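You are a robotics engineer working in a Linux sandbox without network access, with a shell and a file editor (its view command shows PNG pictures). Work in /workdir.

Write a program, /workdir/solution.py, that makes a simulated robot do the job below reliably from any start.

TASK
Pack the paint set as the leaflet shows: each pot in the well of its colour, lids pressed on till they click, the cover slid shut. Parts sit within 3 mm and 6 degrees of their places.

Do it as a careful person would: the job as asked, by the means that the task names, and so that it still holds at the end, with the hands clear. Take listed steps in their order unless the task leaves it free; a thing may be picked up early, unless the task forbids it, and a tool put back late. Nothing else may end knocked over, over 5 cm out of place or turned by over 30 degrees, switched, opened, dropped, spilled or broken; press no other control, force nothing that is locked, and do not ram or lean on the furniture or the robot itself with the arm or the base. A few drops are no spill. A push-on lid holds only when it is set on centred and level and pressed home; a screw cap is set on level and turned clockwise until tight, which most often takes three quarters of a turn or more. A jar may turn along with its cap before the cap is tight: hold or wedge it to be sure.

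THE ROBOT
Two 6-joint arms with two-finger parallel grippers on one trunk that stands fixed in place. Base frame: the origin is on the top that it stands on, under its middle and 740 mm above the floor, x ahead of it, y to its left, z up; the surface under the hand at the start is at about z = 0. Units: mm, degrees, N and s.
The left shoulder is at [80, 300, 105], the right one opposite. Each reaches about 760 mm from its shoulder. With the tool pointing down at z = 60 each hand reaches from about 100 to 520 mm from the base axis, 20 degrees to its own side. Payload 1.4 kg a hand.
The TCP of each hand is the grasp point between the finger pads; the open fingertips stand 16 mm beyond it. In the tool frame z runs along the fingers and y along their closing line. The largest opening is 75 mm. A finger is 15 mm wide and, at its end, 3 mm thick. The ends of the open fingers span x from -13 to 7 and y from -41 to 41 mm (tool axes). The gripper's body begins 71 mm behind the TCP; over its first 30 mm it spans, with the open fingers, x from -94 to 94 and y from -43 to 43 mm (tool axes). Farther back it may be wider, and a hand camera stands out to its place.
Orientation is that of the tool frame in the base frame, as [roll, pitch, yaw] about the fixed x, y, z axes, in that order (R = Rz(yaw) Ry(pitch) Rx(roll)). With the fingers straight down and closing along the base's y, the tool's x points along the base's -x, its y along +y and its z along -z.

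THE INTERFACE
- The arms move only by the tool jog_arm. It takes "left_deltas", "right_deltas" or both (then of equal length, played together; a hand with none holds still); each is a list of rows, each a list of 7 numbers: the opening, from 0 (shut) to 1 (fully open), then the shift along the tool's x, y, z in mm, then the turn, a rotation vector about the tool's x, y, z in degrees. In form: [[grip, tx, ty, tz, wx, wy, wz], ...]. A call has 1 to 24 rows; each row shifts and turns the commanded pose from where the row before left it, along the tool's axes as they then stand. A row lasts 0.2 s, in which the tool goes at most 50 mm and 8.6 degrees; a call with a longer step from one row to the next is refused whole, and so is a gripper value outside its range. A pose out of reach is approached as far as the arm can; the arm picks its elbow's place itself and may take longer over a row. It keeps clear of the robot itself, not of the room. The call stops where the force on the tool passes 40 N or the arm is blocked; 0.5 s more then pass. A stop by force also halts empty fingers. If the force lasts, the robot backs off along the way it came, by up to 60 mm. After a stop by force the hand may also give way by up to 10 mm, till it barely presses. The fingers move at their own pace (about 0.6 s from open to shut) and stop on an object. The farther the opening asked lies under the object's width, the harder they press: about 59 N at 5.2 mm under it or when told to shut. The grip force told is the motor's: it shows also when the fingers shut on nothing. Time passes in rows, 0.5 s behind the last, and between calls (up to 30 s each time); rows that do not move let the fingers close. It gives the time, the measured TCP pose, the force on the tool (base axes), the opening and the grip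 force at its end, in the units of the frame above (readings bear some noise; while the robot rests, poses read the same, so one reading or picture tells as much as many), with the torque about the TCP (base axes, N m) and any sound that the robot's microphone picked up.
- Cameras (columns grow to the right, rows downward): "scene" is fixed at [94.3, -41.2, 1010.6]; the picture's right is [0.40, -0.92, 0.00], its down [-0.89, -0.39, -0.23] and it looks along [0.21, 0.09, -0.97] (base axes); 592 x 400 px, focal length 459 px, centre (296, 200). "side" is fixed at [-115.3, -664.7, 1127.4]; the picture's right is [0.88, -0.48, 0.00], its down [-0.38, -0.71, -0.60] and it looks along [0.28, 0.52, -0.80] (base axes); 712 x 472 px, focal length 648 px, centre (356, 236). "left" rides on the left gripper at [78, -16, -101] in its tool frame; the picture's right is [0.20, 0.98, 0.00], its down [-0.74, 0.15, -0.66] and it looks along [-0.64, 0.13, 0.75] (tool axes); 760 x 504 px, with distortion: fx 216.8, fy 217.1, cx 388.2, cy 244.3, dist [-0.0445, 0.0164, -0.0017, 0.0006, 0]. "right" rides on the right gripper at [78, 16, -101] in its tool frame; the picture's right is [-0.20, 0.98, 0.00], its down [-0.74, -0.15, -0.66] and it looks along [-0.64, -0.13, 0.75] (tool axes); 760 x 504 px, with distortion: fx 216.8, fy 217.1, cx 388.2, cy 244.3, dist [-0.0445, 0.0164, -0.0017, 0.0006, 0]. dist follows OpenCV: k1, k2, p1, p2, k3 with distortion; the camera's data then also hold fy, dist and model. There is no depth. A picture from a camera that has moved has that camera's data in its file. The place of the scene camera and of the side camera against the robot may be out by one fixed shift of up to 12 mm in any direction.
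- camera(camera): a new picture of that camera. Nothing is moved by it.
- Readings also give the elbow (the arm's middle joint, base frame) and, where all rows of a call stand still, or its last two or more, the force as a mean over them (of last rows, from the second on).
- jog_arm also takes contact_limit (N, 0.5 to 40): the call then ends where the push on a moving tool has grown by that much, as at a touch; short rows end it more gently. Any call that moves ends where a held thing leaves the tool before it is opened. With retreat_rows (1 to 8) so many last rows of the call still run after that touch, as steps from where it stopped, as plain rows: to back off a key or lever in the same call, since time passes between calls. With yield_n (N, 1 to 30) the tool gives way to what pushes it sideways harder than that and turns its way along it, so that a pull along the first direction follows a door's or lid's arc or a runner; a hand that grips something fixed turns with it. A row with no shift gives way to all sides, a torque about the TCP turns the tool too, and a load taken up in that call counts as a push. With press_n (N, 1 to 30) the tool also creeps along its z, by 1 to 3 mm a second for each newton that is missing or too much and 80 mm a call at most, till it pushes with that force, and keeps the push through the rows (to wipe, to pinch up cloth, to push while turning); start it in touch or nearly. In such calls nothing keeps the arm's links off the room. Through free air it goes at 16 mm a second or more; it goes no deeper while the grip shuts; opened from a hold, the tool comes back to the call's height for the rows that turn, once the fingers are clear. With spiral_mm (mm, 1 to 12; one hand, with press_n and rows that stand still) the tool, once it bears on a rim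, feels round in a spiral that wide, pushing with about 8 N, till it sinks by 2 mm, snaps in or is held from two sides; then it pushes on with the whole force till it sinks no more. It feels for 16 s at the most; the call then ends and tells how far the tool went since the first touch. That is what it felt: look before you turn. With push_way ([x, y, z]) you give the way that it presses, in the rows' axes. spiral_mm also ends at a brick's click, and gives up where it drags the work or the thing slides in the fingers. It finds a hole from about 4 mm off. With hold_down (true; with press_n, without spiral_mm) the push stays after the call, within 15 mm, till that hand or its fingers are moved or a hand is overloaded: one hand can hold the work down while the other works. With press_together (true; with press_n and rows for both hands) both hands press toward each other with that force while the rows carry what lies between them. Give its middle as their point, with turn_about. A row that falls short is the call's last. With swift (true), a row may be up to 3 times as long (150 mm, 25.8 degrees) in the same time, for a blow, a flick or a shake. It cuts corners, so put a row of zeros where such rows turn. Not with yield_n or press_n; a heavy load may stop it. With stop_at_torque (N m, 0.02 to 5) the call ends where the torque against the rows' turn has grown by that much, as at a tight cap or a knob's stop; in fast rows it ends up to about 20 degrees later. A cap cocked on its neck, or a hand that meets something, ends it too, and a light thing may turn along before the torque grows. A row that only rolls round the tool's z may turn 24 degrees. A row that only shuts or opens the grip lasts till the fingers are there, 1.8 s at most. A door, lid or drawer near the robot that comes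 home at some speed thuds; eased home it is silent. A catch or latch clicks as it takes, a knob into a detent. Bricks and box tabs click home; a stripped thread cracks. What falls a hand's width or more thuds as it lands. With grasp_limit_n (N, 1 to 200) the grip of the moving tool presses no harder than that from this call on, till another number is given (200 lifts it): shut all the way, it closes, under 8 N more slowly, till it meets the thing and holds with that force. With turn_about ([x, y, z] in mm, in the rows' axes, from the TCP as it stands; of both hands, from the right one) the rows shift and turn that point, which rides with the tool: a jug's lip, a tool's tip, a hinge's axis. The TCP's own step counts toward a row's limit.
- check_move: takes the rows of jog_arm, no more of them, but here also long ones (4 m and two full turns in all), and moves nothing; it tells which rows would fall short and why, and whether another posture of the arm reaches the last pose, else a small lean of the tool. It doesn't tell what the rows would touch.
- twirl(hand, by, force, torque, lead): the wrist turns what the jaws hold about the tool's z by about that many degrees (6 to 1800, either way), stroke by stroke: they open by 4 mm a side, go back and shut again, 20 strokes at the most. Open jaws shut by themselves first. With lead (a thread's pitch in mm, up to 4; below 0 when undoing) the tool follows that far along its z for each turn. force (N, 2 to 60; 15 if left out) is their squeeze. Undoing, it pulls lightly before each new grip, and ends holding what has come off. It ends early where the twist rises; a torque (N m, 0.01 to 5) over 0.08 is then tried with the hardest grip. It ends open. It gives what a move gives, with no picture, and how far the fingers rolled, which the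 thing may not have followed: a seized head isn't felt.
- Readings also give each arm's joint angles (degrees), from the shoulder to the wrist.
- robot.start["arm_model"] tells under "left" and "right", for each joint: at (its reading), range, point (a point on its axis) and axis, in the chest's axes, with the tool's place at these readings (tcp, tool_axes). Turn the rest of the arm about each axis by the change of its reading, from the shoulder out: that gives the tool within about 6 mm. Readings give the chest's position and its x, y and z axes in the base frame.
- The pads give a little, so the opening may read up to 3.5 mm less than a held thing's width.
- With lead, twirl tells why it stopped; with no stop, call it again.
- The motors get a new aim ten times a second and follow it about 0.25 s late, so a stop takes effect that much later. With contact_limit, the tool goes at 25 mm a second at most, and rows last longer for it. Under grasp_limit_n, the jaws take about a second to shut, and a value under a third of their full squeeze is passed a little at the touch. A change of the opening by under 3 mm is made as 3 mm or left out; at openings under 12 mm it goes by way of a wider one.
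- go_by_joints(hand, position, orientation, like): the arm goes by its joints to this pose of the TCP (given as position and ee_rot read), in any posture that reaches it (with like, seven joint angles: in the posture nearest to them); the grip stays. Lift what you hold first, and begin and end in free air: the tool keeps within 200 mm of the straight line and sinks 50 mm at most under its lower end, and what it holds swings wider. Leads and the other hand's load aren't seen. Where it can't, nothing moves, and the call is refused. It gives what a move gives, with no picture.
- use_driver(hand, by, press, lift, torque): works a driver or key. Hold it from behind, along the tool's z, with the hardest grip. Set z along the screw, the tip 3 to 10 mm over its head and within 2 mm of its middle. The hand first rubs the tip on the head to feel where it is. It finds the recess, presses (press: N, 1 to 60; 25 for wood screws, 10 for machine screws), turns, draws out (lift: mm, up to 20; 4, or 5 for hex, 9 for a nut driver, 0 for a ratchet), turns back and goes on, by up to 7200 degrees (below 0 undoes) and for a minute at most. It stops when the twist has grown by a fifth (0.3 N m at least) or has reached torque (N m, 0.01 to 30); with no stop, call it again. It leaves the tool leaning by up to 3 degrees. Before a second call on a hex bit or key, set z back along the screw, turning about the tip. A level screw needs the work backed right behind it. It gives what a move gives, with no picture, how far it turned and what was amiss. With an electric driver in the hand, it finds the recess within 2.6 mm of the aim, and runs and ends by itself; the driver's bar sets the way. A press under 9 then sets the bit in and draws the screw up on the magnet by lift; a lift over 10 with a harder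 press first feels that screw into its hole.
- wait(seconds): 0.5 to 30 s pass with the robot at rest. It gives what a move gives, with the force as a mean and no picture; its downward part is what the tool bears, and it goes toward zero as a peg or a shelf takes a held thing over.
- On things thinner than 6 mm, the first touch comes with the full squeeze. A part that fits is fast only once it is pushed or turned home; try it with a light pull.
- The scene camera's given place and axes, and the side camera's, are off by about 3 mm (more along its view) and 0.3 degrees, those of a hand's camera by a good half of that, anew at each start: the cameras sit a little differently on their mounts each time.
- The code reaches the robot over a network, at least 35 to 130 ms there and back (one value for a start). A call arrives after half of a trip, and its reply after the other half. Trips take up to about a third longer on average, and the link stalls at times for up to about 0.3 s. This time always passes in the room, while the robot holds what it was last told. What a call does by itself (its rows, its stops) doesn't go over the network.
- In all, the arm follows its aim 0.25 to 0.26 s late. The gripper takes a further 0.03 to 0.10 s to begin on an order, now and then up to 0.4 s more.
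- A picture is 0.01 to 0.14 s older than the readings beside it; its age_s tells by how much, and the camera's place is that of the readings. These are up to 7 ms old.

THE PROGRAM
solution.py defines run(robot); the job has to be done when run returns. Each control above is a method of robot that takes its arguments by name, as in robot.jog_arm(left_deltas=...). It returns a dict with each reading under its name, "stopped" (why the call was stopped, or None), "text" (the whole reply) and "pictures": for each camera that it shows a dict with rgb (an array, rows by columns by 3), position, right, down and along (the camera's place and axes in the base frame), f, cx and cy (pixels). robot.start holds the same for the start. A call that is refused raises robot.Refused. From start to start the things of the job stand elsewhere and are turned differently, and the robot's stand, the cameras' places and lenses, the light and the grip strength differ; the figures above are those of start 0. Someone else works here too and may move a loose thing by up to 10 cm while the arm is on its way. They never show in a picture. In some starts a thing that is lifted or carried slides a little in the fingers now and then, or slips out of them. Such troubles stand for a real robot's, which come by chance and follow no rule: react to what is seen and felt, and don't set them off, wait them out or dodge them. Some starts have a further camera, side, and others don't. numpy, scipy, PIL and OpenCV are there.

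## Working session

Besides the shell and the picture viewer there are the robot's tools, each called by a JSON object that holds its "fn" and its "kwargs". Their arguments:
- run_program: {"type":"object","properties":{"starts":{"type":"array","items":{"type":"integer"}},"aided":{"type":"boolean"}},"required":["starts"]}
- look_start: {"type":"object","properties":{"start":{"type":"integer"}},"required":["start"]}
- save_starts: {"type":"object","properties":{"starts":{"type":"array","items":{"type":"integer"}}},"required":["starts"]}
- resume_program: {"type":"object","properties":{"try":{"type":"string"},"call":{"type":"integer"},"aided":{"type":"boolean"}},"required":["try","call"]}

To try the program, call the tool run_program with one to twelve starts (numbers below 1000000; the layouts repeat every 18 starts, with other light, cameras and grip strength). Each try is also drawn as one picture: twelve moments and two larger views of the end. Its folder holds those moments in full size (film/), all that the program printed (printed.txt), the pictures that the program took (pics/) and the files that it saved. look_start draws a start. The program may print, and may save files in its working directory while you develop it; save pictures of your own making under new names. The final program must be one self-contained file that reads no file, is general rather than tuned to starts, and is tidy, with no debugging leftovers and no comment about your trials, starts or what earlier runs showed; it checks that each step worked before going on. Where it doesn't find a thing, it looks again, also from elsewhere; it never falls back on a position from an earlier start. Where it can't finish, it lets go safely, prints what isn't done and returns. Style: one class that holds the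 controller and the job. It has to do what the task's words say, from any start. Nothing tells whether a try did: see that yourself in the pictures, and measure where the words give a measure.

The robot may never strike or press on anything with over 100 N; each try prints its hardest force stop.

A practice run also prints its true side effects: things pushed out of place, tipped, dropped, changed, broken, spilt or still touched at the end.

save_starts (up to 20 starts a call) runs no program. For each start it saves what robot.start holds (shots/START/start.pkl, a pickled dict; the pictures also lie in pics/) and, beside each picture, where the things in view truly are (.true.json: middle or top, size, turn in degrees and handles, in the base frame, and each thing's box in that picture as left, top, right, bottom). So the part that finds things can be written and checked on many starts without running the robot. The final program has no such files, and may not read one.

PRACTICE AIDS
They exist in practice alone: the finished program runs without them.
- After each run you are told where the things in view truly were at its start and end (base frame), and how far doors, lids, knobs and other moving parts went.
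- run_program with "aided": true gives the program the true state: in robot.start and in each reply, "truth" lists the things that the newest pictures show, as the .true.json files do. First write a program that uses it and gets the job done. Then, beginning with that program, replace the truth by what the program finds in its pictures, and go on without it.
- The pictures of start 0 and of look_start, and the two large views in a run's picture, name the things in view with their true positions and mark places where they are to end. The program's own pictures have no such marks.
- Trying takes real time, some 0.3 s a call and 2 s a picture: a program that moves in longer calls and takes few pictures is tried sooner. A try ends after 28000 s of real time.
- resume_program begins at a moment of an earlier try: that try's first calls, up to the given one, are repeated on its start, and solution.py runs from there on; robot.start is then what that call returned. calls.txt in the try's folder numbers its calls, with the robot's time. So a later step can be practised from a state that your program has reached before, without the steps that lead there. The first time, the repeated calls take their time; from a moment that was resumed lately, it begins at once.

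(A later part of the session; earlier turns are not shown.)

{"fn": "run_program", "kwargs": {"starts": [180,181,182,183,184,185,192,193,194,195,196,197]}}

```text
start 180: the program ran to its end; ended at 593 s after 365 calls; force stops 0; side effects: none; picture: runs/057_start180/film.png
truly, at the start (base frame, mm): paint case middle [318.0, 82.0, 26.0], turned -85.0 degrees; long divider middle [300.0, 312.0, 14.0], turned 0.0 degrees; short divider middle [300.0, 277.0, 14.0], turned 0.0 degrees; short divider middle [300.0, 242.0, 14.0], turned 0.0 degrees; short divider middle [300.0, 207.0, 14.0], turned 0.0 degrees; paint pot middle [446.0, -49.0, 16.0], turned 110.0 degrees; paint pot middle [462.0, 154.0, 16.0], turned 57.0 degrees; paint pot middle [353.0, -139.0, 16.0], turned 165.0 degrees; paint pot middle [113.0, 81.0, 16.0], turned 134.0 degrees; chunky brush middle [263.0, -71.0, 6.0], turned 15.0 degrees; sliding cover middle [267.0, -298.0, 10.0], turned -83.0 degrees; pot lid middle [448.0, 254.0, 6.0], turned 48.0 degrees; pot lid middle [59.0, -71.0, 6.0], turned -174.0 degrees; pot lid middle [225.0, -152.0, 6.0], turned 53.0 degrees; pot lid middle [128.0, 14.0, 6.0], turned 124.0 degrees; umbrella piece middle [363.0, -506.0, 141.0], turned -70.0 degrees
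truly, at the end (base frame, mm): paint case middle [318.0, 84.0, 26.0], turned -84.0 degrees; long divider middle [303.0, 82.0, 21.0], turned -84.0 degrees; short divider middle [314.0, 127.0, 21.0], turned 5.0 degrees; short divider middle [319.0, 84.0, 21.0], turned 6.0 degrees; short divider middle [323.0, 41.0, 21.0], turned 6.0 degrees; paint pot middle [332.0, 151.0, 20.0], turned 81.0 degrees; paint pot middle [336.0, 108.0, 20.0], turned -12.0 degrees; paint pot middle [341.0, 64.0, 20.0], turned 142.0 degrees; paint pot middle [345.0, 21.0, 20.0], turned 125.0 degrees; chunky brush middle [282.0, 81.0, 29.0], turned -84.0 degrees; sliding cover middle [319.0, 82.0, 54.0], turned -84.0 degrees; pot lid middle [345.0, 21.0, 35.0], turned -52.0 degrees; pot lid middle [332.0, 151.0, 35.0], turned 116.0 degrees; pot lid middle [341.0, 64.0, 35.0], turned 43.0 degrees; pot lid middle [336.0, 108.0, 35.0], turned 116.0 degrees; large raindrop piece middle [247.0, -505.0, 141.0], turned -105.0 degrees
365 The paint set is packed.
365 real 629

start 181: the program ran to its end; ended at 753 s after 396 calls; force stops 0; side effects: none; picture: runs/057_start181/film.png
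truly, at the start (base frame, mm): paint case middle [405.0, -131.0, 26.0], turned -76.0 degrees; long divider middle [300.0, 112.0, 14.0], turned 0.0 degrees; short divider middle [300.0, 77.0, 14.0], turned 0.0 degrees; short divider middle [300.0, 42.0, 14.0], turned 0.0 degrees; short divider middle [300.0, 7.0, 14.0], turned 0.0 degrees; paint pot middle [198.0, -289.0, 16.0], turned -5.0 degrees; paint pot middle [472.0, -283.0, 16.0], turned 24.0 degrees; paint pot middle [471.0, -453.0, 16.0], turned 55.0 degrees; paint pot middle [119.0, -156.0, 16.0], turned 31.0 degrees; chunky brush middle [260.0, -144.0, 6.0], turned 112.0 degrees; sliding cover middle [182.0, -515.0, 10.0], turned -66.0 degrees; pot lid middle [278.0, -290.0, 6.0], turned -139.0 degrees; pot lid middle [145.0, -223.0, 6.0], turned 53.0 degrees; pot lid middle [515.0, -372.0, 6.0], turned 60.0 degrees; pot lid middle [363.0, -367.0, 6.0], turned 88.0 degrees; roof plate middle [325.0, 305.0, 15.0], turned -90.0 degrees
truly, at the end (base frame, mm): paint case middle [405.0, -132.0, 26.0], turned -76.0 degrees; long divider middle [389.0, -136.0, 21.0], turned 104.0 degrees; short divider middle [394.0, -91.0, 21.0], turned 14.0 degrees; short divider middle [405.0, -132.0, 21.0], turned 14.0 degrees; short divider middle [415.0, -174.0, 21.0], turned 14.0 degrees; paint pot middle [409.0, -64.0, 20.0], turned 130.0 degrees; paint pot middle [420.0, -106.0, 20.0], turned 113.0 degrees; paint pot middle [430.0, -148.0, 20.0], turned 156.0 degrees; paint pot middle [440.0, -190.0, 20.0], turned -60.0 degrees; chunky brush middle [369.0, -141.0, 29.0], turned -76.0 degrees; sliding cover middle [406.0, -134.0, 54.0], turned -76.0 degrees; pot lid middle [420.0, -106.0, 35.0], turned -35.0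 degrees; pot lid middle [409.0, -64.0, 35.0], turned -23.0 degrees; pot lid middle [440.0, -190.0, 35.0], turned 180.0 degrees; pot lid middle [430.0, -148.0, 35.0], turned -168.0 degrees; large raindrop piece middle [247.0, -705.0, 141.0], turned -105.0 degrees
396 The paint set is packed.
396 real 763

start 182: the program ran to its end; ended at 622 s after 375 calls; force stops 0; side effects: none; picture: runs/057_start182/film.png
truly, at the start (base frame, mm): paint case middle [321.0, -56.0, 26.0], turned 92.0 degrees; long divider middle [300.0, 212.0, 14.0], turned 0.0 degrees; short divider middle [300.0, 177.0, 14.0], turned 0.0 degrees; short divider middle [300.0, 142.0, 14.0], turned 0.0 degrees; short divider middle [300.0, 107.0, 14.0], turned 0.0 degrees; paint pot middle [207.0, -370.0, 16.0], turned -120.0 degrees; paint pot middle [481.0, -31.0, 16.0], turned 176.0 degrees; paint pot middle [472.0, -117.0, 16.0], turned -125.0 degrees; paint pot middle [300.0, -259.0, 16.0], turned 61.0 degrees; chunky brush middle [171.0, -170.0, 6.0], turned -44.0 degrees; sliding cover middle [385.0, -420.0, 10.0], turned 124.0 degrees; pot lid middle [433.0, 80.0, 6.0], turned -133.0 degrees; pot lid middle [98.0, -26.0, 6.0], turned -99.0 degrees; pot lid middle [438.0, -261.0, 6.0], turned -15.0 degrees; pot lid middle [439.0, -178.0, 6.0], turned -164.0 degrees; roof plate middle [325.0, 405.0, 15.0], turned -90.0 degrees
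truly, at the end (base frame, mm): paint case middle [336.0, -48.0, 26.0], turned 165.0 degrees; long divider middle [341.0, -32.0, 21.0], turned -15.0 degrees; short divider middle [378.0, -59.0, 21.0], turned -105.0 degrees; short divider middle [336.0, -48.0, 21.0], turned -105.0 degrees; short divider middle [295.0, -37.0, 21.0], turned -105.0 degrees; paint pot middle [394.0, -84.0, 20.0], turned -73.0 degrees; paint pot middle [352.0, -73.0, 20.0], turned 99.0 degrees; paint pot middle [310.0, -62.0, 20.0], turned -167.0 degrees; paint pot middle [268.0, -51.0, 20.0], turned 32.0 degrees; chunky brush middle [347.0, -12.0, 29.0], turned 165.0 degrees; sliding cover middle [335.0, -47.0, 54.0], turned 165.0 degrees; pot lid middle [352.0, -73.0, 35.0], turned -117.0 degrees; pot lid middle [394.0, -84.0, 35.0], turned 111.0 degrees; pot lid middle [268.0, -51.0, 35.0], turned -30.0 degrees; pot lid middle [310.0, -62.0, 35.0], turned 166.0 degrees; large raindrop piece middle [247.0, -605.0, 141.0], turned -105.0 degrees
375 The paint set is packed.
375 real 638

start 183: the program ran to its end; ended at 660 s after 387 calls; force stops 0; side effects: none; picture: runs/057_start183/film.png
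truly, at the start (base frame, mm): paint case middle [353.0, 33.0, 26.0], turned -12.0 degrees; long divider middle [300.0, 312.0, 14.0], turned 0.0 degrees; short divider middle [300.0, 277.0, 14.0], turned 0.0 degrees; short divider middle [300.0, 242.0, 14.0], turned 0.0 degrees; short divider middle [300.0, 207.0, 14.0], turned 0.0 degrees; paint pot middle [205.0, -143.0, 16.0], turned -36.0 degrees; paint pot middle [550.0, -218.0, 16.0], turned 151.0 degrees; paint pot middle [202.0, -70.0, 16.0], turned 116.0 degrees; paint pot middle [93.0, -64.0, 16.0], turned -150.0 degrees; chunky brush middle [147.0, 190.0, 6.0], turned -109.0 degrees; sliding cover middle [271.0, -346.0, 10.0], turned -3.0 degrees; pot lid middle [244.0, -198.0, 6.0], turned 82.0 degrees; pot lid middle [397.0, -121.0, 6.0], turned 144.0 degrees; pot lid middle [327.0, -139.0, 6.0], turned -156.0 degrees; pot lid middle [420.0, -197.0, 6.0], turned 144.0 degrees; umbrella piece middle [363.0, -506.0, 141.0], turned -70.0 degrees
truly, at the end (base frame, mm): paint case middle [365.0, 25.0, 26.0], turned -60.0 degrees; long divider middle [351.0, 17.0, 21.0], turned -60.0 degrees; short divider middle [343.0, 62.0, 21.0], turned 30.0 degrees; short divider middle [365.0, 25.0, 21.0], turned 30.0 degrees; short divider middle [387.0, -12.0, 21.0], turned 31.0 degrees; paint pot middle [350.0, 91.0, 20.0], turned -19.0 degrees; paint pot middle [372.0, 55.0, 20.0], turned -121.0 degrees; paint pot middle [394.0, 17.0, 20.0], turned 130.0 degrees; paint pot middle [415.0, -20.0, 20.0], turned -116.0 degrees; chunky brush middle [333.0, 7.0, 29.0], turned -59.0 degrees; sliding cover middle [366.0, 24.0, 54.0], turned 120.0 degrees; pot lid middle [394.0, 17.0, 35.0], turned -157.0 degrees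; pot lid middle [372.0, 55.0, 35.0], turned -156.0 degrees; pot lid middle [350.0, 91.0, 35.0], turned -171.0 degrees; pot lid middle [415.0, -20.0, 35.0], turned -125.0 degrees; large raindrop piece middle [247.0, -505.0, 141.0], turned -105.0 degrees
387 The paint set is packed.
387 real 665

start 184: the program ran to its end; ended at 722 s after 437 calls; force stops 0; side effects: none; picture: runs/057_start184/film.png
truly, at the start (base frame, mm): paint case middle [391.0, 25.0, 26.0], turned -154.0 degrees; long divider middle [300.0, 312.0, 14.0], turned 0.0 degrees; short divider middle [300.0, 277.0, 14.0], turned 0.0 degrees; short divider middle [300.0, 242.0, 14.0], turned 0.0 degrees; short divider middle [300.0, 207.0, 14.0], turned 0.0 degrees; paint pot middle [430.0, -252.0, 16.0], turned -174.0 degrees; paint pot middle [54.0, -138.0, 16.0], turned -14.0 degrees; paint pot middle [122.0, -63.0, 16.0], turned 40.0 degrees; paint pot middle [453.0, -126.0, 16.0], turned -20.0 degrees; chunky brush middle [91.0, 177.0, 6.0], turned -168.0 degrees; sliding cover middle [306.0, -292.0, 10.0], turned 93.0 degrees; pot lid middle [70.0, 130.0, 6.0], turned 4.0 degrees; pot lid middle [379.0, -154.0, 6.0], turned 122.0 degrees; pot lid middle [214.0, -128.0, 6.0], turned -140.0 degrees; pot lid middle [212.0, -65.0, 6.0], turned -75.0 degrees; umbrella piece middle [363.0, -506.0, 141.0], turned -70.0 degrees
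truly, at the end (base frame, mm): paint case middle [392.0, 27.0, 26.0], turned -155.0 degrees; long divider middle [385.0, 42.0, 21.0], turned 26.0 degrees; short divider middle [430.0, 46.0, 21.0], turned -65.0 degrees; short divider middle [391.0, 28.0, 21.0], turned -64.0 degrees; short divider middle [353.0, 9.0, 21.0], turned -64.0 degrees; paint pot middle [459.0, 37.0, 20.0], turned -160.0 degrees; paint pot middle [420.0, 19.0, 20.0], turned -49.0 degrees; paint pot middle [381.0, 0.0, 20.0], turned -10.0 degrees; paint pot middle [343.0, -18.0, 20.0], turned -23.0 degrees; chunky brush middle [376.0, 62.0, 29.0], turned -155.0 degrees; sliding cover middle [390.0, 26.0, 54.0], turned -155.0 degrees; pot lid middle [343.0, -18.0, 35.0], turned 118.0 degrees; pot lid middle [420.0, 19.0, 35.0], turned -40.0 degrees; pot lid middle [459.0, 37.0, 35.0], turned 45.0 degrees; umbrella knob middle [205.0, 480.0, 18.0], turned -90.0 degrees; umbrella piece middle [254.0, -591.0, 141.0], turned -81.0 degrees
283 lid of the red pot: the lid of the red pot does not go into its place
437 The paint set is packed.
437 real 741

start 185: the program ran to its end; ended at 607 s after 381 calls; force stops 0; side effects: none; picture: runs/057_start185/film.png
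truly, at the start (base frame, mm): paint case middle [392.0, -42.0, 26.0], turned 7.0 degrees; long divider middle [300.0, 212.0, 14.0], turned 0.0 degrees; short divider middle [300.0, 177.0, 14.0], turned 0.0 degrees; short divider middle [300.0, 142.0, 14.0], turned 0.0 degrees; short divider middle [300.0, 107.0, 14.0], turned 0.0 degrees; paint pot middle [230.0, -191.0, 16.0], turned 133.0 degrees; paint pot middle [411.0, -167.0, 16.0], turned 44.0 degrees; paint pot middle [307.0, -171.0, 16.0], turned -164.0 degrees; paint pot middle [303.0, -263.0, 16.0], turned 172.0 degrees; chunky brush middle [126.0, -43.0, 6.0], turned -123.0 degrees; sliding cover middle [310.0, -429.0, 10.0], turned -7.0 degrees; pot lid middle [240.0, -1.0, 6.0], turned -15.0 degrees; pot lid middle [403.0, 80.0, 6.0], turned -8.0 degrees; pot lid middle [182.0, -257.0, 6.0], turned 34.0 degrees; pot lid middle [464.0, -284.0, 6.0], turned -27.0 degrees; roof plate middle [325.0, 405.0, 15.0], turned -90.0 degrees
truly, at the end (base frame, mm): paint case middle [387.0, -22.0, 26.0], turned -90.0 degrees; long divider middle [371.0, -22.0, 21.0], turned -90.0 degrees; short divider middle [387.0, 21.0, 21.0], turned 0.0 degrees; short divider middle [387.0, -22.0, 21.0], turned 0.0 degrees; short divider middle [387.0, -65.0, 21.0], turned 0.0 degrees; paint pot middle [408.0, 42.0, 20.0], turned 152.0 degrees; paint pot middle [408.0, -1.0, 20.0], turned 123.0 degrees; paint pot middle [408.0, -43.0, 20.0], turned -102.0 degrees; paint pot middle [408.0, -86.0, 20.0], turned -115.0 degrees; chunky brush middle [350.0, -22.0, 29.0], turned -90.0 degrees; sliding cover middle [388.0, -23.0, 54.0], turned 90.0 degrees; pot lid middle [408.0, 42.0, 35.0], turned -45.0 degrees; pot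 lid middle [408.0, -1.0, 35.0], turned -38.0 degrees; pot lid middle [408.0, -43.0, 35.0], turned 123.0 degrees; pot lid middle [408.0, -86.0, 35.0], turned 62.0 degrees; large raindrop piece middle [247.0, -605.0, 141.0], turned -105.0 degrees
381 The paint set is packed.
381 real 628

start 192: the program ran to its end; ended at 566 s after 357 calls; force stops 0; side effects: none; picture: runs/057_start192/film.png
truly, at the start (base frame, mm): paint case middle [298.0, 76.0, 26.0], turned -84.0 degrees; long divider middle [300.0, 312.0, 14.0], turned 0.0 degrees; short divider middle [300.0, 277.0, 14.0], turned 0.0 degrees; short divider middle [300.0, 242.0, 14.0], turned 0.0 degrees; short divider middle [300.0, 207.0, 14.0], turned 0.0 degrees; paint pot middle [480.0, -97.0, 16.0], turned -177.0 degrees; paint pot middle [142.0, 193.0, 16.0], turned 157.0 degrees; paint pot middle [52.0, 110.0, 16.0], turned -88.0 degrees; paint pot middle [90.0, -102.0, 16.0], turned -45.0 degrees; chunky brush middle [473.0, 148.0, 6.0], turned -85.0 degrees; sliding cover middle [337.0, -264.0, 10.0], turned -111.0 degrees; pot lid middle [101.0, 13.0, 6.0], turned 39.0 degrees; pot lid middle [402.0, -104.0, 6.0], turned 25.0 degrees; pot lid middle [210.0, -92.0, 6.0], turned 16.0 degrees; pot lid middle [413.0, -21.0, 6.0], turned 68.0 degrees; umbrella piece middle [363.0, -506.0, 141.0], turned -70.0 degrees
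truly, at the end (base frame, mm): paint case middle [301.0, 76.0, 26.0], turned -84.0 degrees; long divider middle [285.0, 74.0, 21.0], turned -84.0 degrees; short divider middle [297.0, 118.0, 21.0], turned 5.0 degrees; short divider middle [301.0, 76.0, 21.0], turned 5.0 degrees; short divider middle [305.0, 33.0, 21.0], turned 6.0 degrees; paint pot middle [319.0, 100.0, 20.0], turned 178.0 degrees; paint pot middle [323.0, 56.0, 20.0], turned -95.0 degrees; paint pot middle [328.0, 13.0, 20.0], turned -9.0 degrees; chunky brush middle [264.0, 73.0, 29.0], turned -85.0 degrees; sliding cover middle [302.0, 74.0, 54.0], turned -85.0 degrees; pot lid middle [315.0, 141.0, 35.0], turned 89.0 degrees; pot lid middle [323.0, 56.0, 35.0], turned -14.0 degrees; pot lid middle [319.0, 100.0, 35.0], turned 6.0 degrees; pot lid middle [328.0, 13.0, 35.0], turned 28.0 degrees; large raindrop piece middle [247.0, -505.0, 141.0], turned -105.0 degrees; umbrella piece middle [254.0, -591.0, 141.0], turned -81.0 degrees
357 The paint set is packed.
357 real 593

start 193: the program ran to its end; ended at 738 s after 435 calls; force stops 0; side effects: none; picture: runs/057_start193/film.png
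truly, at the start (base frame, mm): paint case middle [349.0, 104.0, 26.0], turned -179.0 degrees; long divider middle [300.0, 312.0, 14.0], turned 0.0 degrees; short divider middle [300.0, 277.0, 14.0], turned 0.0 degrees; short divider middle [300.0, 242.0, 14.0], turned 0.0 degrees; short divider middle [300.0, 207.0, 14.0], turned 0.0 degrees; paint pot middle [213.0, -137.0, 16.0], turned 64.0 degrees; paint pot middle [241.0, 0.0, 16.0], turned -143.0 degrees; paint pot middle [487.0, -91.0, 16.0], turned -110.0 degrees; paint pot middle [74.0, -83.0, 16.0], turned -100.0 degrees; chunky brush middle [351.0, -129.0, 6.0], turned 73.0 degrees; sliding cover middle [327.0, -338.0, 10.0], turned -29.0 degrees; pot lid middle [175.0, 166.0, 6.0], turned 23.0 degrees; pot lid middle [197.0, -76.0, 6.0], turned -56.0 degrees; pot lid middle [477.0, 14.0, 6.0], turned 179.0 degrees; pot lid middle [439.0, -175.0, 6.0], turned 137.0 degrees; umbrella piece middle [363.0, -506.0, 141.0], turned -70.0 degrees
truly, at the end (base frame, mm): paint case middle [350.0, 106.0, 26.0], turned -179.0 degrees; long divider middle [350.0, 122.0, 21.0], turned 1.0 degrees; short divider middle [393.0, 108.0, 21.0], turned -89.0 degrees; short divider middle [350.0, 107.0, 21.0], turned -89.0 degrees; short divider middle [307.0, 106.0, 21.0], turned -89.0 degrees; paint pot middle [416.0, 87.0, 20.0], turned 137.0 degrees; paint pot middle [373.0, 87.0, 20.0], turned -83.0 degrees; paint pot middle [287.0, 84.0, 20.0], turned 128.0 degrees; chunky brush middle [349.0, 144.0, 29.0], turned -179.0 degrees; sliding cover middle [349.0, 107.0, 54.0], turned 1.0 degrees; pot lid middle [416.0, 87.0, 35.0], turned 39.0 degrees; pot lid middle [373.0, 87.0, 35.0], turned 21.0 degrees;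 pot lid middle [287.0, 84.0, 35.0], turned 103.0 degrees; pot lid middle [330.0, 86.0, 35.0], turned 111.0 degrees; large raindrop piece middle [247.0, -505.0, 141.0], turned -105.0 degrees; umbrella piece middle [254.0, -591.0, 141.0], turned -81.0 degrees
435 The paint set is packed.
435 real 696

start 194: the program ran to its end; ended at 581 s after 365 calls; force stops 0; side effects: none; picture: runs/057_start194/film.png
truly, at the start (base frame, mm): paint case middle [296.0, -247.0, 26.0], turned -89.0 degrees; long divider middle [300.0, 12.0, 14.0], turned 0.0 degrees; short divider middle [300.0, -23.0, 14.0], turned 0.0 degrees; short divider middle [300.0, -58.0, 14.0], turned 0.0 degrees; short divider middle [300.0, -93.0, 14.0], turned 0.0 degrees; paint pot middle [123.0, -526.0, 16.0], turned 76.0 degrees; paint pot middle [424.0, -176.0, 16.0], turned -169.0 degrees; paint pot middle [131.0, -401.0, 16.0], turned 7.0 degrees; paint pot middle [245.0, -391.0, 16.0], turned 179.0 degrees; chunky brush middle [118.0, -127.0, 6.0], turned -112.0 degrees; sliding cover middle [386.0, -612.0, 10.0], turned -77.0 degrees; pot lid middle [141.0, -306.0, 6.0], turned 113.0 degrees; pot lid middle [132.0, -184.0, 6.0], turned -63.0 degrees; pot lid middle [329.0, -436.0, 6.0], turned -47.0 degrees; pot lid middle [409.0, -268.0, 6.0], turned 24.0 degrees; roof plate middle [325.0, 205.0, 15.0], turned -90.0 degrees
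truly, at the end (base frame, mm): paint case middle [310.0, -228.0, 26.0], turned -89.0 degrees; long divider middle [294.0, -228.0, 21.0], turned 91.0 degrees; short divider middle [310.0, -185.0, 21.0], turned 1.0 degrees; short divider middle [310.0, -227.0, 21.0], turned 1.0 degrees; short divider middle [311.0, -270.0, 21.0], turned 1.0 degrees; paint pot middle [330.0, -163.0, 20.0], turned -119.0 degrees; paint pot middle [330.0, -206.0, 20.0], turned -92.0 degrees; paint pot middle [332.0, -292.0, 20.0], turned -47.0 degrees; chunky brush middle [273.0, -229.0, 29.0], turned -89.0 degrees; sliding cover middle [311.0, -229.0, 54.0], turned -89.0 degrees; pot lid middle [332.0, -292.0, 35.0], turned -96.0 degrees; pot lid middle [331.0, -249.0, 35.0], turned 12.0 degrees; pot lid middle [330.0, -163.0, 35.0], turned -92.0 degrees; pot lid middle [330.0, -206.0, 35.0], turned -65.0 degrees; large raindrop piece middle [247.0, -805.0, 141.0], turned -105.0 degrees; cap bead middle [187.0, 360.0, 9.0], turned -90.0 degrees
365 The paint set is packed.
365 real 663

start 195: the program ran to its end; ended at 626 s after 375 calls; force stops 0; side effects: none; picture: runs/057_start195/film.png
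truly, at the start (base frame, mm): paint case middle [369.0, 61.0, 26.0], turned -179.0 degrees; long divider middle [300.0, 312.0, 14.0], turned 0.0 degrees; short divider middle [300.0, 277.0, 14.0], turned 0.0 degrees; short divider middle [300.0, 242.0, 14.0], turned 0.0 degrees; short divider middle [300.0, 207.0, 14.0], turned 0.0 degrees; paint pot middle [188.0, -103.0, 16.0], turned 41.0 degrees; paint pot middle [406.0, -110.0, 16.0], turned 101.0 degrees; paint pot middle [225.0, -162.0, 16.0], turned -31.0 degrees; paint pot middle [231.0, -40.0, 16.0], turned 172.0 degrees; chunky brush middle [96.0, -105.0, 6.0], turned -108.0 degrees; sliding cover middle [376.0, -296.0, 10.0], turned -4.0 degrees; pot lid middle [154.0, 145.0, 6.0], turned -61.0 degrees; pot lid middle [223.0, -221.0, 6.0], turned 135.0 degrees; pot lid middle [462.0, -117.0, 6.0], turned -118.0 degrees; pot lid middle [286.0, -173.0, 6.0], turned 24.0 degrees; umbrella piece middle [363.0, -506.0, 141.0], turned -70.0 degrees
truly, at the end (base frame, mm): paint case middle [369.0, 61.0, 26.0], turned -179.0 degrees; long divider middle [369.0, 78.0, 21.0], turned 1.0 degrees; short divider middle [413.0, 63.0, 21.0], turned -89.0 degrees; short divider middle [369.0, 62.0, 21.0], turned -89.0 degrees; short divider middle [326.0, 61.0, 21.0], turned -89.0 degrees; paint pot middle [435.0, 42.0, 20.0], turned 118.0 degrees; paint pot middle [392.0, 42.0, 20.0], turned 130.0 degrees; paint pot middle [349.0, 41.0, 20.0], turned 43.0 degrees; paint pot middle [306.0, 40.0, 20.0], turned -119.0 degrees; chunky brush middle [369.0, 99.0, 29.0], turned -179.0 degrees; sliding cover middle [368.0, 61.0, 54.0], turned -179.0 degrees; pot lid middle [435.0, 42.0, 35.0], turned -30.0 degrees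; pot lid middle [392.0, 42.0, 35.0], turned -149.0 degrees; pot lid middle [306.0, 40.0, 35.0], turned -146.0 degrees; pot lid middle [349.0, 41.0, 35.0], turned 85.0 degrees; large raindrop piece middle [247.0, -505.0, 141.0], turned -105.0 degrees
375 The paint set is packed.
375 real 650

start 196: the program ran to its end; ended at 570 s after 352 calls; force stops 0; side effects: none; picture: runs/057_start196/film.png
truly, at the start (base frame, mm): paint case middle [299.0, -30.0, 26.0], turned -88.0 degrees; long divider middle [300.0, 212.0, 14.0], turned 0.0 degrees; short divider middle [300.0, 177.0, 14.0], turned 0.0 degrees; short divider middle [300.0, 142.0, 14.0], turned 0.0 degrees; short divider middle [300.0, 107.0, 14.0], turned 0.0 degrees; paint pot middle [110.0, 86.0, 16.0], turned 178.0 degrees; paint pot middle [492.0, -379.0, 16.0], turned -12.0 degrees; paint pot middle [480.0, -66.0, 16.0], turned -7.0 degrees; paint pot middle [184.0, -347.0, 16.0], turned 26.0 degrees; chunky brush middle [449.0, 95.0, 6.0], turned -61.0 degrees; sliding cover middle [310.0, -410.0, 10.0], turned -93.0 degrees; pot lid middle [239.0, -240.0, 6.0], turned -92.0 degrees; pot lid middle [295.0, -200.0, 6.0], turned 139.0 degrees; pot lid middle [427.0, -195.0, 6.0], turned 44.0 degrees; pot lid middle [363.0, -266.0, 6.0], turned -12.0 degrees; roof plate middle [325.0, 405.0, 15.0], turned -90.0 degrees
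truly, at the end (base frame, mm): paint case middle [298.0, -29.0, 26.0], turned -88.0 degrees; long divider middle [282.0, -30.0, 21.0], turned -88.0 degrees; short divider middle [296.0, 14.0, 21.0], turned 2.0 degrees; short divider middle [298.0, -29.0, 21.0], turned 2.0 degrees; short divider middle [299.0, -72.0, 21.0], turned 2.0 degrees; paint pot middle [315.0, 36.0, 20.0], turned 131.0 degrees; paint pot middle [317.0, -6.0, 20.0], turned 93.0 degrees; paint pot middle [318.0, -50.0, 20.0], turned 53.0 degrees; paint pot middle [320.0, -93.0, 20.0], turned 179.0 degrees; chunky brush middle [261.0, -30.0, 29.0], turned -88.0 degrees; sliding cover middle [297.0, -30.0, 54.0], turned -88.0 degrees; pot lid middle [315.0, 36.0, 35.0], turned 0.0 degrees; pot lid middle [317.0, -6.0, 35.0], turned -144.0 degrees; pot lid middle [318.0, -50.0, 35.0], turned 121.0 degrees; pot lid middle [320.0, -93.0, 35.0], turned 81.0 degrees; large raindrop piece middle [247.0, -605.0, 141.0], turned -105.0 degrees
352 The paint set is packed.
352 real 584

start 197: the program ran to its end; ended at 676 s after 400 calls; force stops 0; side effects: none; picture: runs/057_start197/film.png
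truly, at the start (base frame, mm): paint case middle [341.0, -384.0, 26.0], turned 106.0 degrees; long divider middle [300.0, -88.0, 14.0], turned 0.0 degrees; short divider middle [300.0, -123.0, 14.0], turned 0.0 degrees; short divider middle [300.0, -158.0, 14.0], turned 0.0 degrees; short divider middle [300.0, -193.0, 14.0], turned 0.0 degrees; paint pot middle [268.0, -525.0, 16.0], turned -98.0 degrees; paint pot middle [481.0, -396.0, 16.0], turned -62.0 degrees; paint pot middle [557.0, -545.0, 16.0], turned 82.0 degrees; paint pot middle [212.0, -458.0, 16.0], turned -171.0 degrees; chunky brush middle [64.0, -544.0, 6.0], turned -74.0 degrees; sliding cover middle [239.0, -727.0, 10.0], turned -158.0 degrees; pot lid middle [141.0, -395.0, 6.0], turned 92.0 degrees; pot lid middle [471.0, -272.0, 6.0], turned 72.0 degrees; pot lid middle [216.0, -584.0, 6.0], turned 153.0 degrees; pot lid middle [444.0, -548.0, 6.0], turned 71.0 degrees; night light base middle [300.0, 285.0, 9.0], turned -90.0 degrees
truly, at the end (base frame, mm): paint case middle [355.0, -354.0, 26.0], turned -133.0 degrees; long divider middle [344.0, -342.0, 21.0], turned 47.0 degrees; short divider middle [385.0, -322.0, 21.0], turned -43.0 degrees; short divider middle [355.0, -353.0, 21.0], turned -43.0 degrees; short divider middle [326.0, -384.0, 21.0], turned -43.0 degrees; paint pot middle [414.0, -320.0, 20.0], turned -8.0 degrees; paint pot middle [385.0, -352.0, 20.0], turned -4.0 degrees; paint pot middle [356.0, -383.0, 20.0], turned 142.0 degrees; paint pot middle [326.0, -414.0, 20.0], turned -82.0 degrees; chunky brush middle [328.0, -328.0, 29.0], turned -133.0 degrees; sliding cover middle [355.0, -355.0, 54.0], turned -133.0 degrees; pot lid middle [326.0, -414.0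, 35.0], turned 123.0 degrees; pot lid middle [414.0, -320.0, 35.0], turned 118.0 degrees; pot lid middle [356.0, -383.0, 35.0], turned -101.0 degrees; pot lid middle [385.0, -352.0, 35.0], turned 148.0 degrees
227 brush: the brush cannot be seen between the fingers
231 brush: the brush is not where it was
358 cover: the right arm stopped short (stopped in row 7 (right hand): the held thing left the tool; the commanded pose is now the measured one)
400 The paint set is packed.
400 real 707
```

```bash
cd /workdir; cat src/p[0-9]*.py > solution.py; for d in runs/057_*; do echo $d $(grep -c settle $d/dev.txt) $(grep -c "==" $d/dev.txt); grep ">>" $d/dev.txt | grep -v "real\|is packed" | cut -c1-170; done
```

```text
runs/057_start180 2 18
runs/057_start181 2 15
runs/057_start182 2 16
runs/057_start183 2 17
runs/057_start184 3 19
283 >> lid of the red pot: the lid of the red pot does not go into its place
runs/057_start185 2 17
runs/057_start192 2 15
runs/057_start193 2 20
runs/057_start194 2 17
runs/057_start195 2 16
runs/057_start196 2 16
runs/057_start197 5 19
227 >> brush: the brush cannot be seen between the fingers
231 >> brush: the brush is not where it was
358 >> cover: the right arm stopped short (stopped in row 7 (right hand): the held thing left the tool; the commanded pose is now the measured one)
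```

```bash
cd /workdir && cat src/p[0-9]*.py | cmp - solution.py && wc solution.py && awk 'length>120' solution.py | wc -l && ls runs | tail -15 && sed -n 1,60p solution.py
```

```text
 1750 11400 92301 solution.py
0
054_start176
055_start155
056_start155
057_start180
057_start181
057_start182
057_start183
057_start184
057_start185
057_start192
057_start193
057_start194
057_start195
057_start196
057_start197
"""Packs the paint set: dividers, pots, brush, lids and cover, in the leaflet's order."""
from types import SimpleNamespace as Record

import cv2
import numpy as np
from scipy.ndimage import binary_dilation, median_filter
from scipy.optimize import least_squares
from scipy.spatial import ConvexHull
from scipy.spatial.transform import Rotation


# ---------------------------------------------------------------- rigid motions

def turn(axis, degrees):
    """Rotation about axis 0, 1 or 2 as a 4 x 4 pose; an array of angles gives an array of poses."""
    angle = np.radians(degrees)
    i, j = (axis + 1) % 3, (axis + 2) % 3
    pose = np.tile(np.eye(4), np.shape(angle) + (1, 1))
    pose[..., i, i] = pose[..., j, j] = np.cos(angle)
    pose[..., j, i] = np.sin(angle)
    pose[..., i, j] = -np.sin(angle)
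    return pose


def at(x=0.0, y=0.0, z=0.0, yaw=0.0):
    """Level pose, or poses, at a place."""
    x, y, z, yaw = np.broadcast_arrays(x, y, z, yaw)
    pose = turn(2, yaw)
    pose[..., :3, 3] = np.stack([x, y, z], -1)
    return pose


def motion(six):
    """Pose, or poses, from a shift in mm and a rotation vector in degrees."""
    six = np.asarray(six, float)
    pose = at(six[..., 0], six[..., 1], six[..., 2])
    pose[..., :3, :3] = Rotation.from_rotvec(six[..., 3:], degrees=True).as_matrix()
    return pose


def six_of(pose):
    return np.concatenate([pose[..., :3, 3], Rotation.from_matrix(pose[..., :3, :3]).as_rotvec(degrees=True)], -1)


def inv(pose):
    return np.linalg.inv(pose)


def apply(pose, points):
    return np.asarray(points, float) @ np.swapaxes(pose[..., :3, :3], -1, -2) + pose[..., None, :3, 3]


def raised(pose, height):
    return at(z=height) @ pose


def spread_of(*sigmas):
    """Covariance of a pose from its uncertainty along and about three axes."""
    return np.diag(np.square(np.array(sigmas, float)))
```

```bash
cd /workdir && grep -n -i -E "brush|mark" runs/057_start197/dev.txt | head -60; cat runs/057_start197/printed.txt | head -40
```

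```text
12:12   locate brush 4 0.86 [  73 -527    0  -73]
27:45 # mark long divider
41:79 # mark short divider 1
57:103 # mark short divider 2
71:125 # mark short divider 3
85:147 # mark red pot
96:166 # mark yellow pot
107:185 # mark green pot
116:202 # mark blue pot
127:221 # mark brush
128:221 == brush right lean 6 hold 0 val 0.84 from [  75 -517    0  -73] goal [ 200 -470    0 -135] case [ 357 -347    0 -135]
129:223   spot brush OK 132 0.8 [ 18.7 -15.1   1.7   0.   -0.9  -1.1] z 1.7
130:223 == brush right lean 0 hold 0 val 0.82 from [  66 -539    2  -74] goal [ 200 -470    0   45] case [ 357 -347    0 -135]
131:225   spot brush OK 129 0.82 [-2.4 -0.2  2.8  0.   0.  -0.2] z 2.8
132:227   spot brush FAIL 122 0.07 [ 0.2 -2.5  0.2  0.  -0.   0.4] z 3.1
133:227   spot brush FAIL 103 0.53 [-2.7 -2.7  1.9  0.  -0.1 -0.1] z 1.9
134:227   spot brush FAIL 72 0.7 [ 4.   4.1  3.6 -0.   0.1 -0.1] z 3.6
135:227   spot brush FAIL 132 0.17 [-2.2 -4.5 -0.4  0.   0.3 -0.2] z -0.4
136:227 >> brush: the brush cannot be seen between the fingers
138:229 == brush right lean 12 hold 0 val 0.82 from [  65 -537    3  -75] goal [ 200 -470    0   30] case [ 357 -347    0 -135]
139:231   spot brush FAIL 132 0.15 [  7.4 -15.6   1.4   0.   -0.    0.4] z 1.4
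140:231   spot brush FAIL 100 0.67 [-0.4  3.8  3.4 -0.   0.6  0.8] z 3.4
141:231   spot brush FAIL 109 0.56 [-3.5 -3.1  1.4  0.   0.5 -1.4] z 1.4
142:231   spot brush FAIL 132 0.2 [-3.3 -0.9 -0.   0.   0.1 -1.3] z -0.0
143:231 >> brush: the brush is not where it was
149:241   locate brush 4 0.86 [   2 -569    0  -21]
155:245 == brush right lean 6 hold 1 val 0.76 from [   2 -569    0  -21] goal None case [ 358 -347    0 -134]
156:248   spot brush OK 121 0.7 [-2.9  2.1  4.1 -0.   0.2  0.2] z 4.1
157:250   spot brush OK 110 0.91 [-1.2  1.  -0.2 -0.   0.5  0.3] z 3.9
166:269 # mark lid of the red pot
180:291 # mark lid of the yellow pot
193:311 # mark lid of the green pot
206:331 # mark lid of the blue pot
219:351 # mark cover
227 brush: the brush cannot be seen between the fingers
231 brush: the brush is not where it was
358 cover: the right arm stopped short (stopped in row 7 (right hand): the held thing left the tool; the commanded pose is now the measured one)
400 The paint set is packed.
400 real 707
```

```bash
cd /workdir && sed -n 127,166p runs/057_start197/dev.txt; sed -n 220,250p runs/057_start197/calls.txt | cut -c1-260; cat w/show.py
```

```text
221 # mark brush
221 == brush right lean 6 hold 0 val 0.84 from [  75 -517    0  -73] goal [ 200 -470    0 -135] case [ 357 -347    0 -135]
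223   spot brush OK 132 0.8 [ 18.7 -15.1   1.7   0.   -0.9  -1.1] z 1.7
223 == brush right lean 0 hold 0 val 0.82 from [  66 -539    2  -74] goal [ 200 -470    0   45] case [ 357 -347    0 -135]
225   spot brush OK 129 0.82 [-2.4 -0.2  2.8  0.   0.  -0.2] z 2.8
227   spot brush FAIL 122 0.07 [ 0.2 -2.5  0.2  0.  -0.   0.4] z 3.1
227   spot brush FAIL 103 0.53 [-2.7 -2.7  1.9  0.  -0.1 -0.1] z 1.9
227   spot brush FAIL 72 0.7 [ 4.   4.1  3.6 -0.   0.1 -0.1] z 3.6
227   spot brush FAIL 132 0.17 [-2.2 -4.5 -0.4  0.   0.3 -0.2] z -0.4
227 >> brush: the brush cannot be seen between the fingers
228   settle right [ 0.1  1.8  3.6 -0.2  0.5  0. ]
229 == brush right lean 12 hold 0 val 0.82 from [  65 -537    3  -75] goal [ 200 -470    0   30] case [ 357 -347    0 -135]
231   spot brush FAIL 132 0.15 [  7.4 -15.6   1.4   0.   -0.    0.4] z 1.4
231   spot brush FAIL 100 0.67 [-0.4  3.8  3.4 -0.   0.6  0.8] z 3.4
231   spot brush FAIL 109 0.56 [-3.5 -3.1  1.4  0.   0.5 -1.4] z 1.4
231   spot brush FAIL 132 0.2 [-3.3 -0.9 -0.   0.   0.1 -1.3] z -0.0
231 >> brush: the brush is not where it was
232   settle right [ 1.6  0.2  5.4 -0.   0.6  0.1]
236   locate case 1 0.7 [ 358 -347    0 -134]
236   locate cover 1 0.85 None
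238   locate cover 3 0.85 None
241   locate cover 4 0.85 [ 243 -724    0   22]
241   locate brush 4 0.86 [   2 -569    0  -21]
241   locate lid of the red pot 4 0.89 [ 478 -267    0    0]
241   locate lid of the yellow pot 4 0.89 [ 451 -546    0    0]
241   locate lid of the green pot 4 0.89 [ 221 -585    0    0]
241   locate lid of the blue pot 4 0.89 None
243   locate lid of the blue pot 6 0.89 [ 145 -391    0    0]
245 == brush right lean 6 hold 1 val 0.76 from [   2 -569    0  -21] goal None case [ 358 -347    0 -134]
248   spot brush OK 121 0.7 [-2.9  2.1  4.1 -0.   0.2  0.2] z 4.1
250   spot brush OK 110 0.91 [-1.2  1.  -0.2 -0.   0.5  0.3] z 3.9
254   load 66 0.99 [ 0.4 -0.1  1.5  0.  -0.2 -0.3] k0 [0. 3. 4.] w 11.2
258   watch [ 2.   1.9 44.5  0.2 -0.1  0.5] case 905 0.83 2.3 | load 66 0.92 [ 0.1  0.   0.1 -0.  -0.1  0. ] k0 [0. 2. 2.] w 11.2 trim [ 0.2 -0.6  0.5]
260   watch [ 0.9 -0.7 13.1 -0.5 -0.4 -0.1] case 813 0.78 0.9 | load 65 0.95 [ 0.   0.1  0.1  0.  -0.  -0.2] k0 [ 0. -0. -0.] w 11.2 trim [ 0.7 -0.3  0.6]
261   push [ 1.2 -0.8 -0.3 -0.4 -0.6 -0. ] F [2.7, -0.7, 6.1]
262   watch [ 1.6 -0.4 -0.7 -0.4 -0.5 -0.2] case 758 0.8 0.5 | load 67 0.94 [ 0.2  0.2 -0.4  0.   0.2 -0.2] k0 [0. 1. 1.] w 11.2 trim [ 0.7 -0.3  0.6]
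264   watch [-1.2  1.8 14.3  0.3  0.3 -0. ] case 807 0.81 0.4 | load 67 0.96 [ 0.2  0.2 -0.4  0.   0.1 -0.2] k0 [ 0. -3. -0.] w 11.2 trim [-0.1 -0.3 -0.1]
265   push [ 0.9 -0.3 -0.9 -0.1 -0.   0. ] F [1.8, -0.2, 4.2]
266   watch [ 0.5 -0.6 -0.5 -0.  -0.1  0. ] case 748 0.78 0.5 | load 67 0.92 [ 0.1  0.2 -0.3  0.   0.1 -0.2] k0 [ 0. -3. -1.] w 11.2 trim [-0.1 -0.3 -0.1]
269 # mark lid of the red pot
220 376.7 s jog_arm
221 378.4 s jog_arm
222 384.0 s jog_arm
223 384.1 s camera
224 386.0 s jog_arm
225 386.1 s camera
226 388.1 s jog_arm
227 388.2 s camera
228 392.0 s jog_arm
229 392.8 s go_by_joints
230 394.7 s jog_arm
231 394.8 s camera
232 397.3 s jog_arm
233 398.2 s go_by_joints
234 400.4 s jog_arm
235 402.0 s jog_arm
236 402.1 s camera
237 403.3 s camera
238 403.5 s camera
239 408.0 s jog_arm
240 411.9 s jog_arm
241 412.0 s camera
242 416.4 s camera
243 416.6 s camera
244 422.8 s jog_arm
245 426.6 s jog_arm
246 428.9 s jog_arm
247 434.1 s jog_arm
248 434.2 s camera
249 436.1 s jog_arm
250 436.2 s camera
from lib import *
# usage: show.py run n1,n2,.. [scale] [box]
def picof(run,n):
    ns=[int(l.split()[0]) for l in open(run+'/calls.txt') if l.strip().endswith('camera')]
    fs=sorted([f for f in glob.glob(run+'/pics/*.png') if '/000_' not in f],key=lambda f:int(f.split('/')[-1].split('_')[0]))
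    return pic(fs[ns.index(n)-len(ns)][:-4])
def getview(run,e):
    p=picof(run,e['n'])
    hand=moved(e['tool'],finger_shape(e['w']).solids+[box((-62,12),(-62,62),(-95,-55))]) if e['tool'] is not None else ()
    return view_of(p,e['pose'],hand),p
def rundir(r): return glob.glob(f'/workdir/runs/{r}*')[0] if '_' not in r else f'/workdir/runs/{r}'
if __name__=='__main__':
    run=rundir(sys.argv[1]); L=pickle.load(open(run+'/log.pkl','rb'))['log']; ims=[]
    s=float(sys.argv[3]) if len(sys.argv)>3 else 1.5; box_=eval(sys.argv[4]) if len(sys.argv)>4 else (170,0,590,340)
    for n in map(int,sys.argv[2].split(',')):
        es=[e for e in L if e['n']==n]
        if not es:
            p=picof(run,n); im=overlay(view_of(p,camera_pose(p)),[],s,box_,rgb=p['rgb'],gamma=.8)
        else:
            v,p=getview(run,es[0]); im=overlay(v,[(e['shape'],e['fit'].pose,e['blockers']) for e in es],s,box_,rgb=p['rgb'],gamma=.8)
        cv2.putText(im,str(n),(4,16),0,.6,(0,255,0),2); ims.append(im)
    montage(ims,'m.png',max(1,min(len(ims),int(1900/ims[0].shape[1]))),1,False)
```

```bash
cd /workdir/w && python show.py 057_start197 223,225,227,231,248,250 1.4
```

```text
(no output)
```

View /workdir/w/m.png

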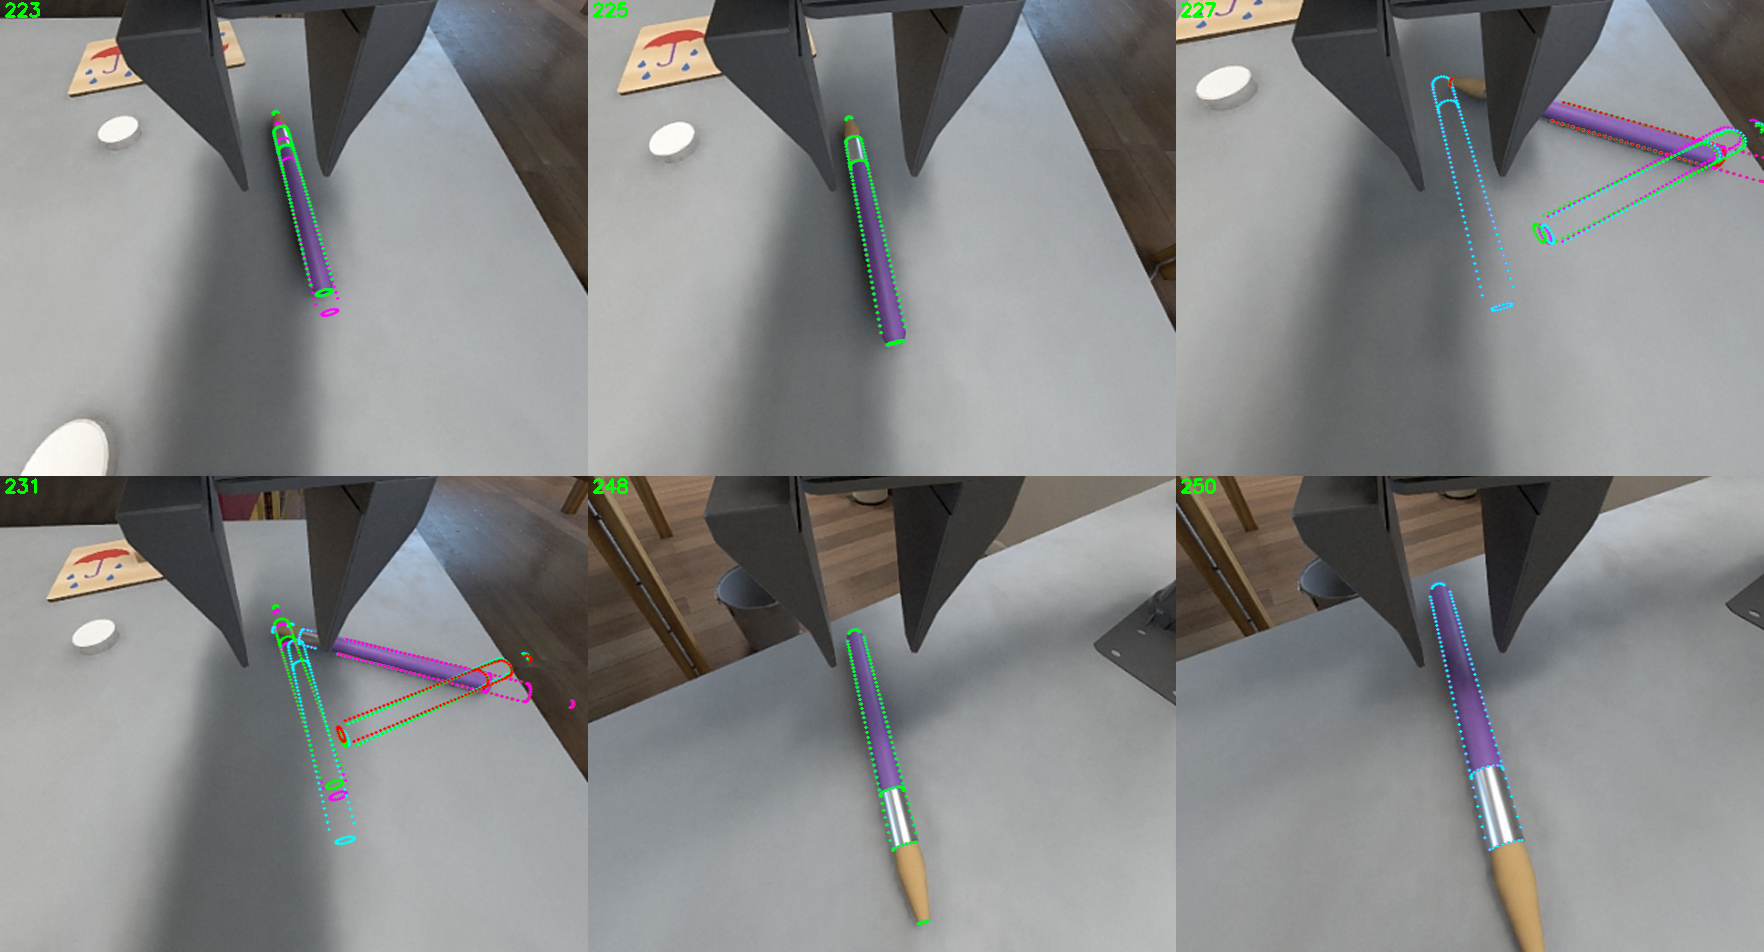

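```bash
cd /workdir && python -m pyflakes solution.py 2>&1 | head; grep -n -E "^class |print\(|open\(|pickle|truth" solution.py; cp solution.py w/final_058.py
```

```text
python3.13: No module named pyflakes
416:def footprint(shape):
790:class Packer:
1225:        crowded = lambda blocks: clearance(apply(poses, footprint(thing.shape)), blocks, 25).min(1) < 18
1307:        apart = lambda t, pose: clearance(apply(plan.goal, footprint(self.case.shape)), [block_of(t.shape, pose)]).min()
1716:                print(f"{part.name}: {error}")
1744:            print(error)
1746:        print("Not done: " + ", ".join(left) if left else "The paint set is packed.")
```

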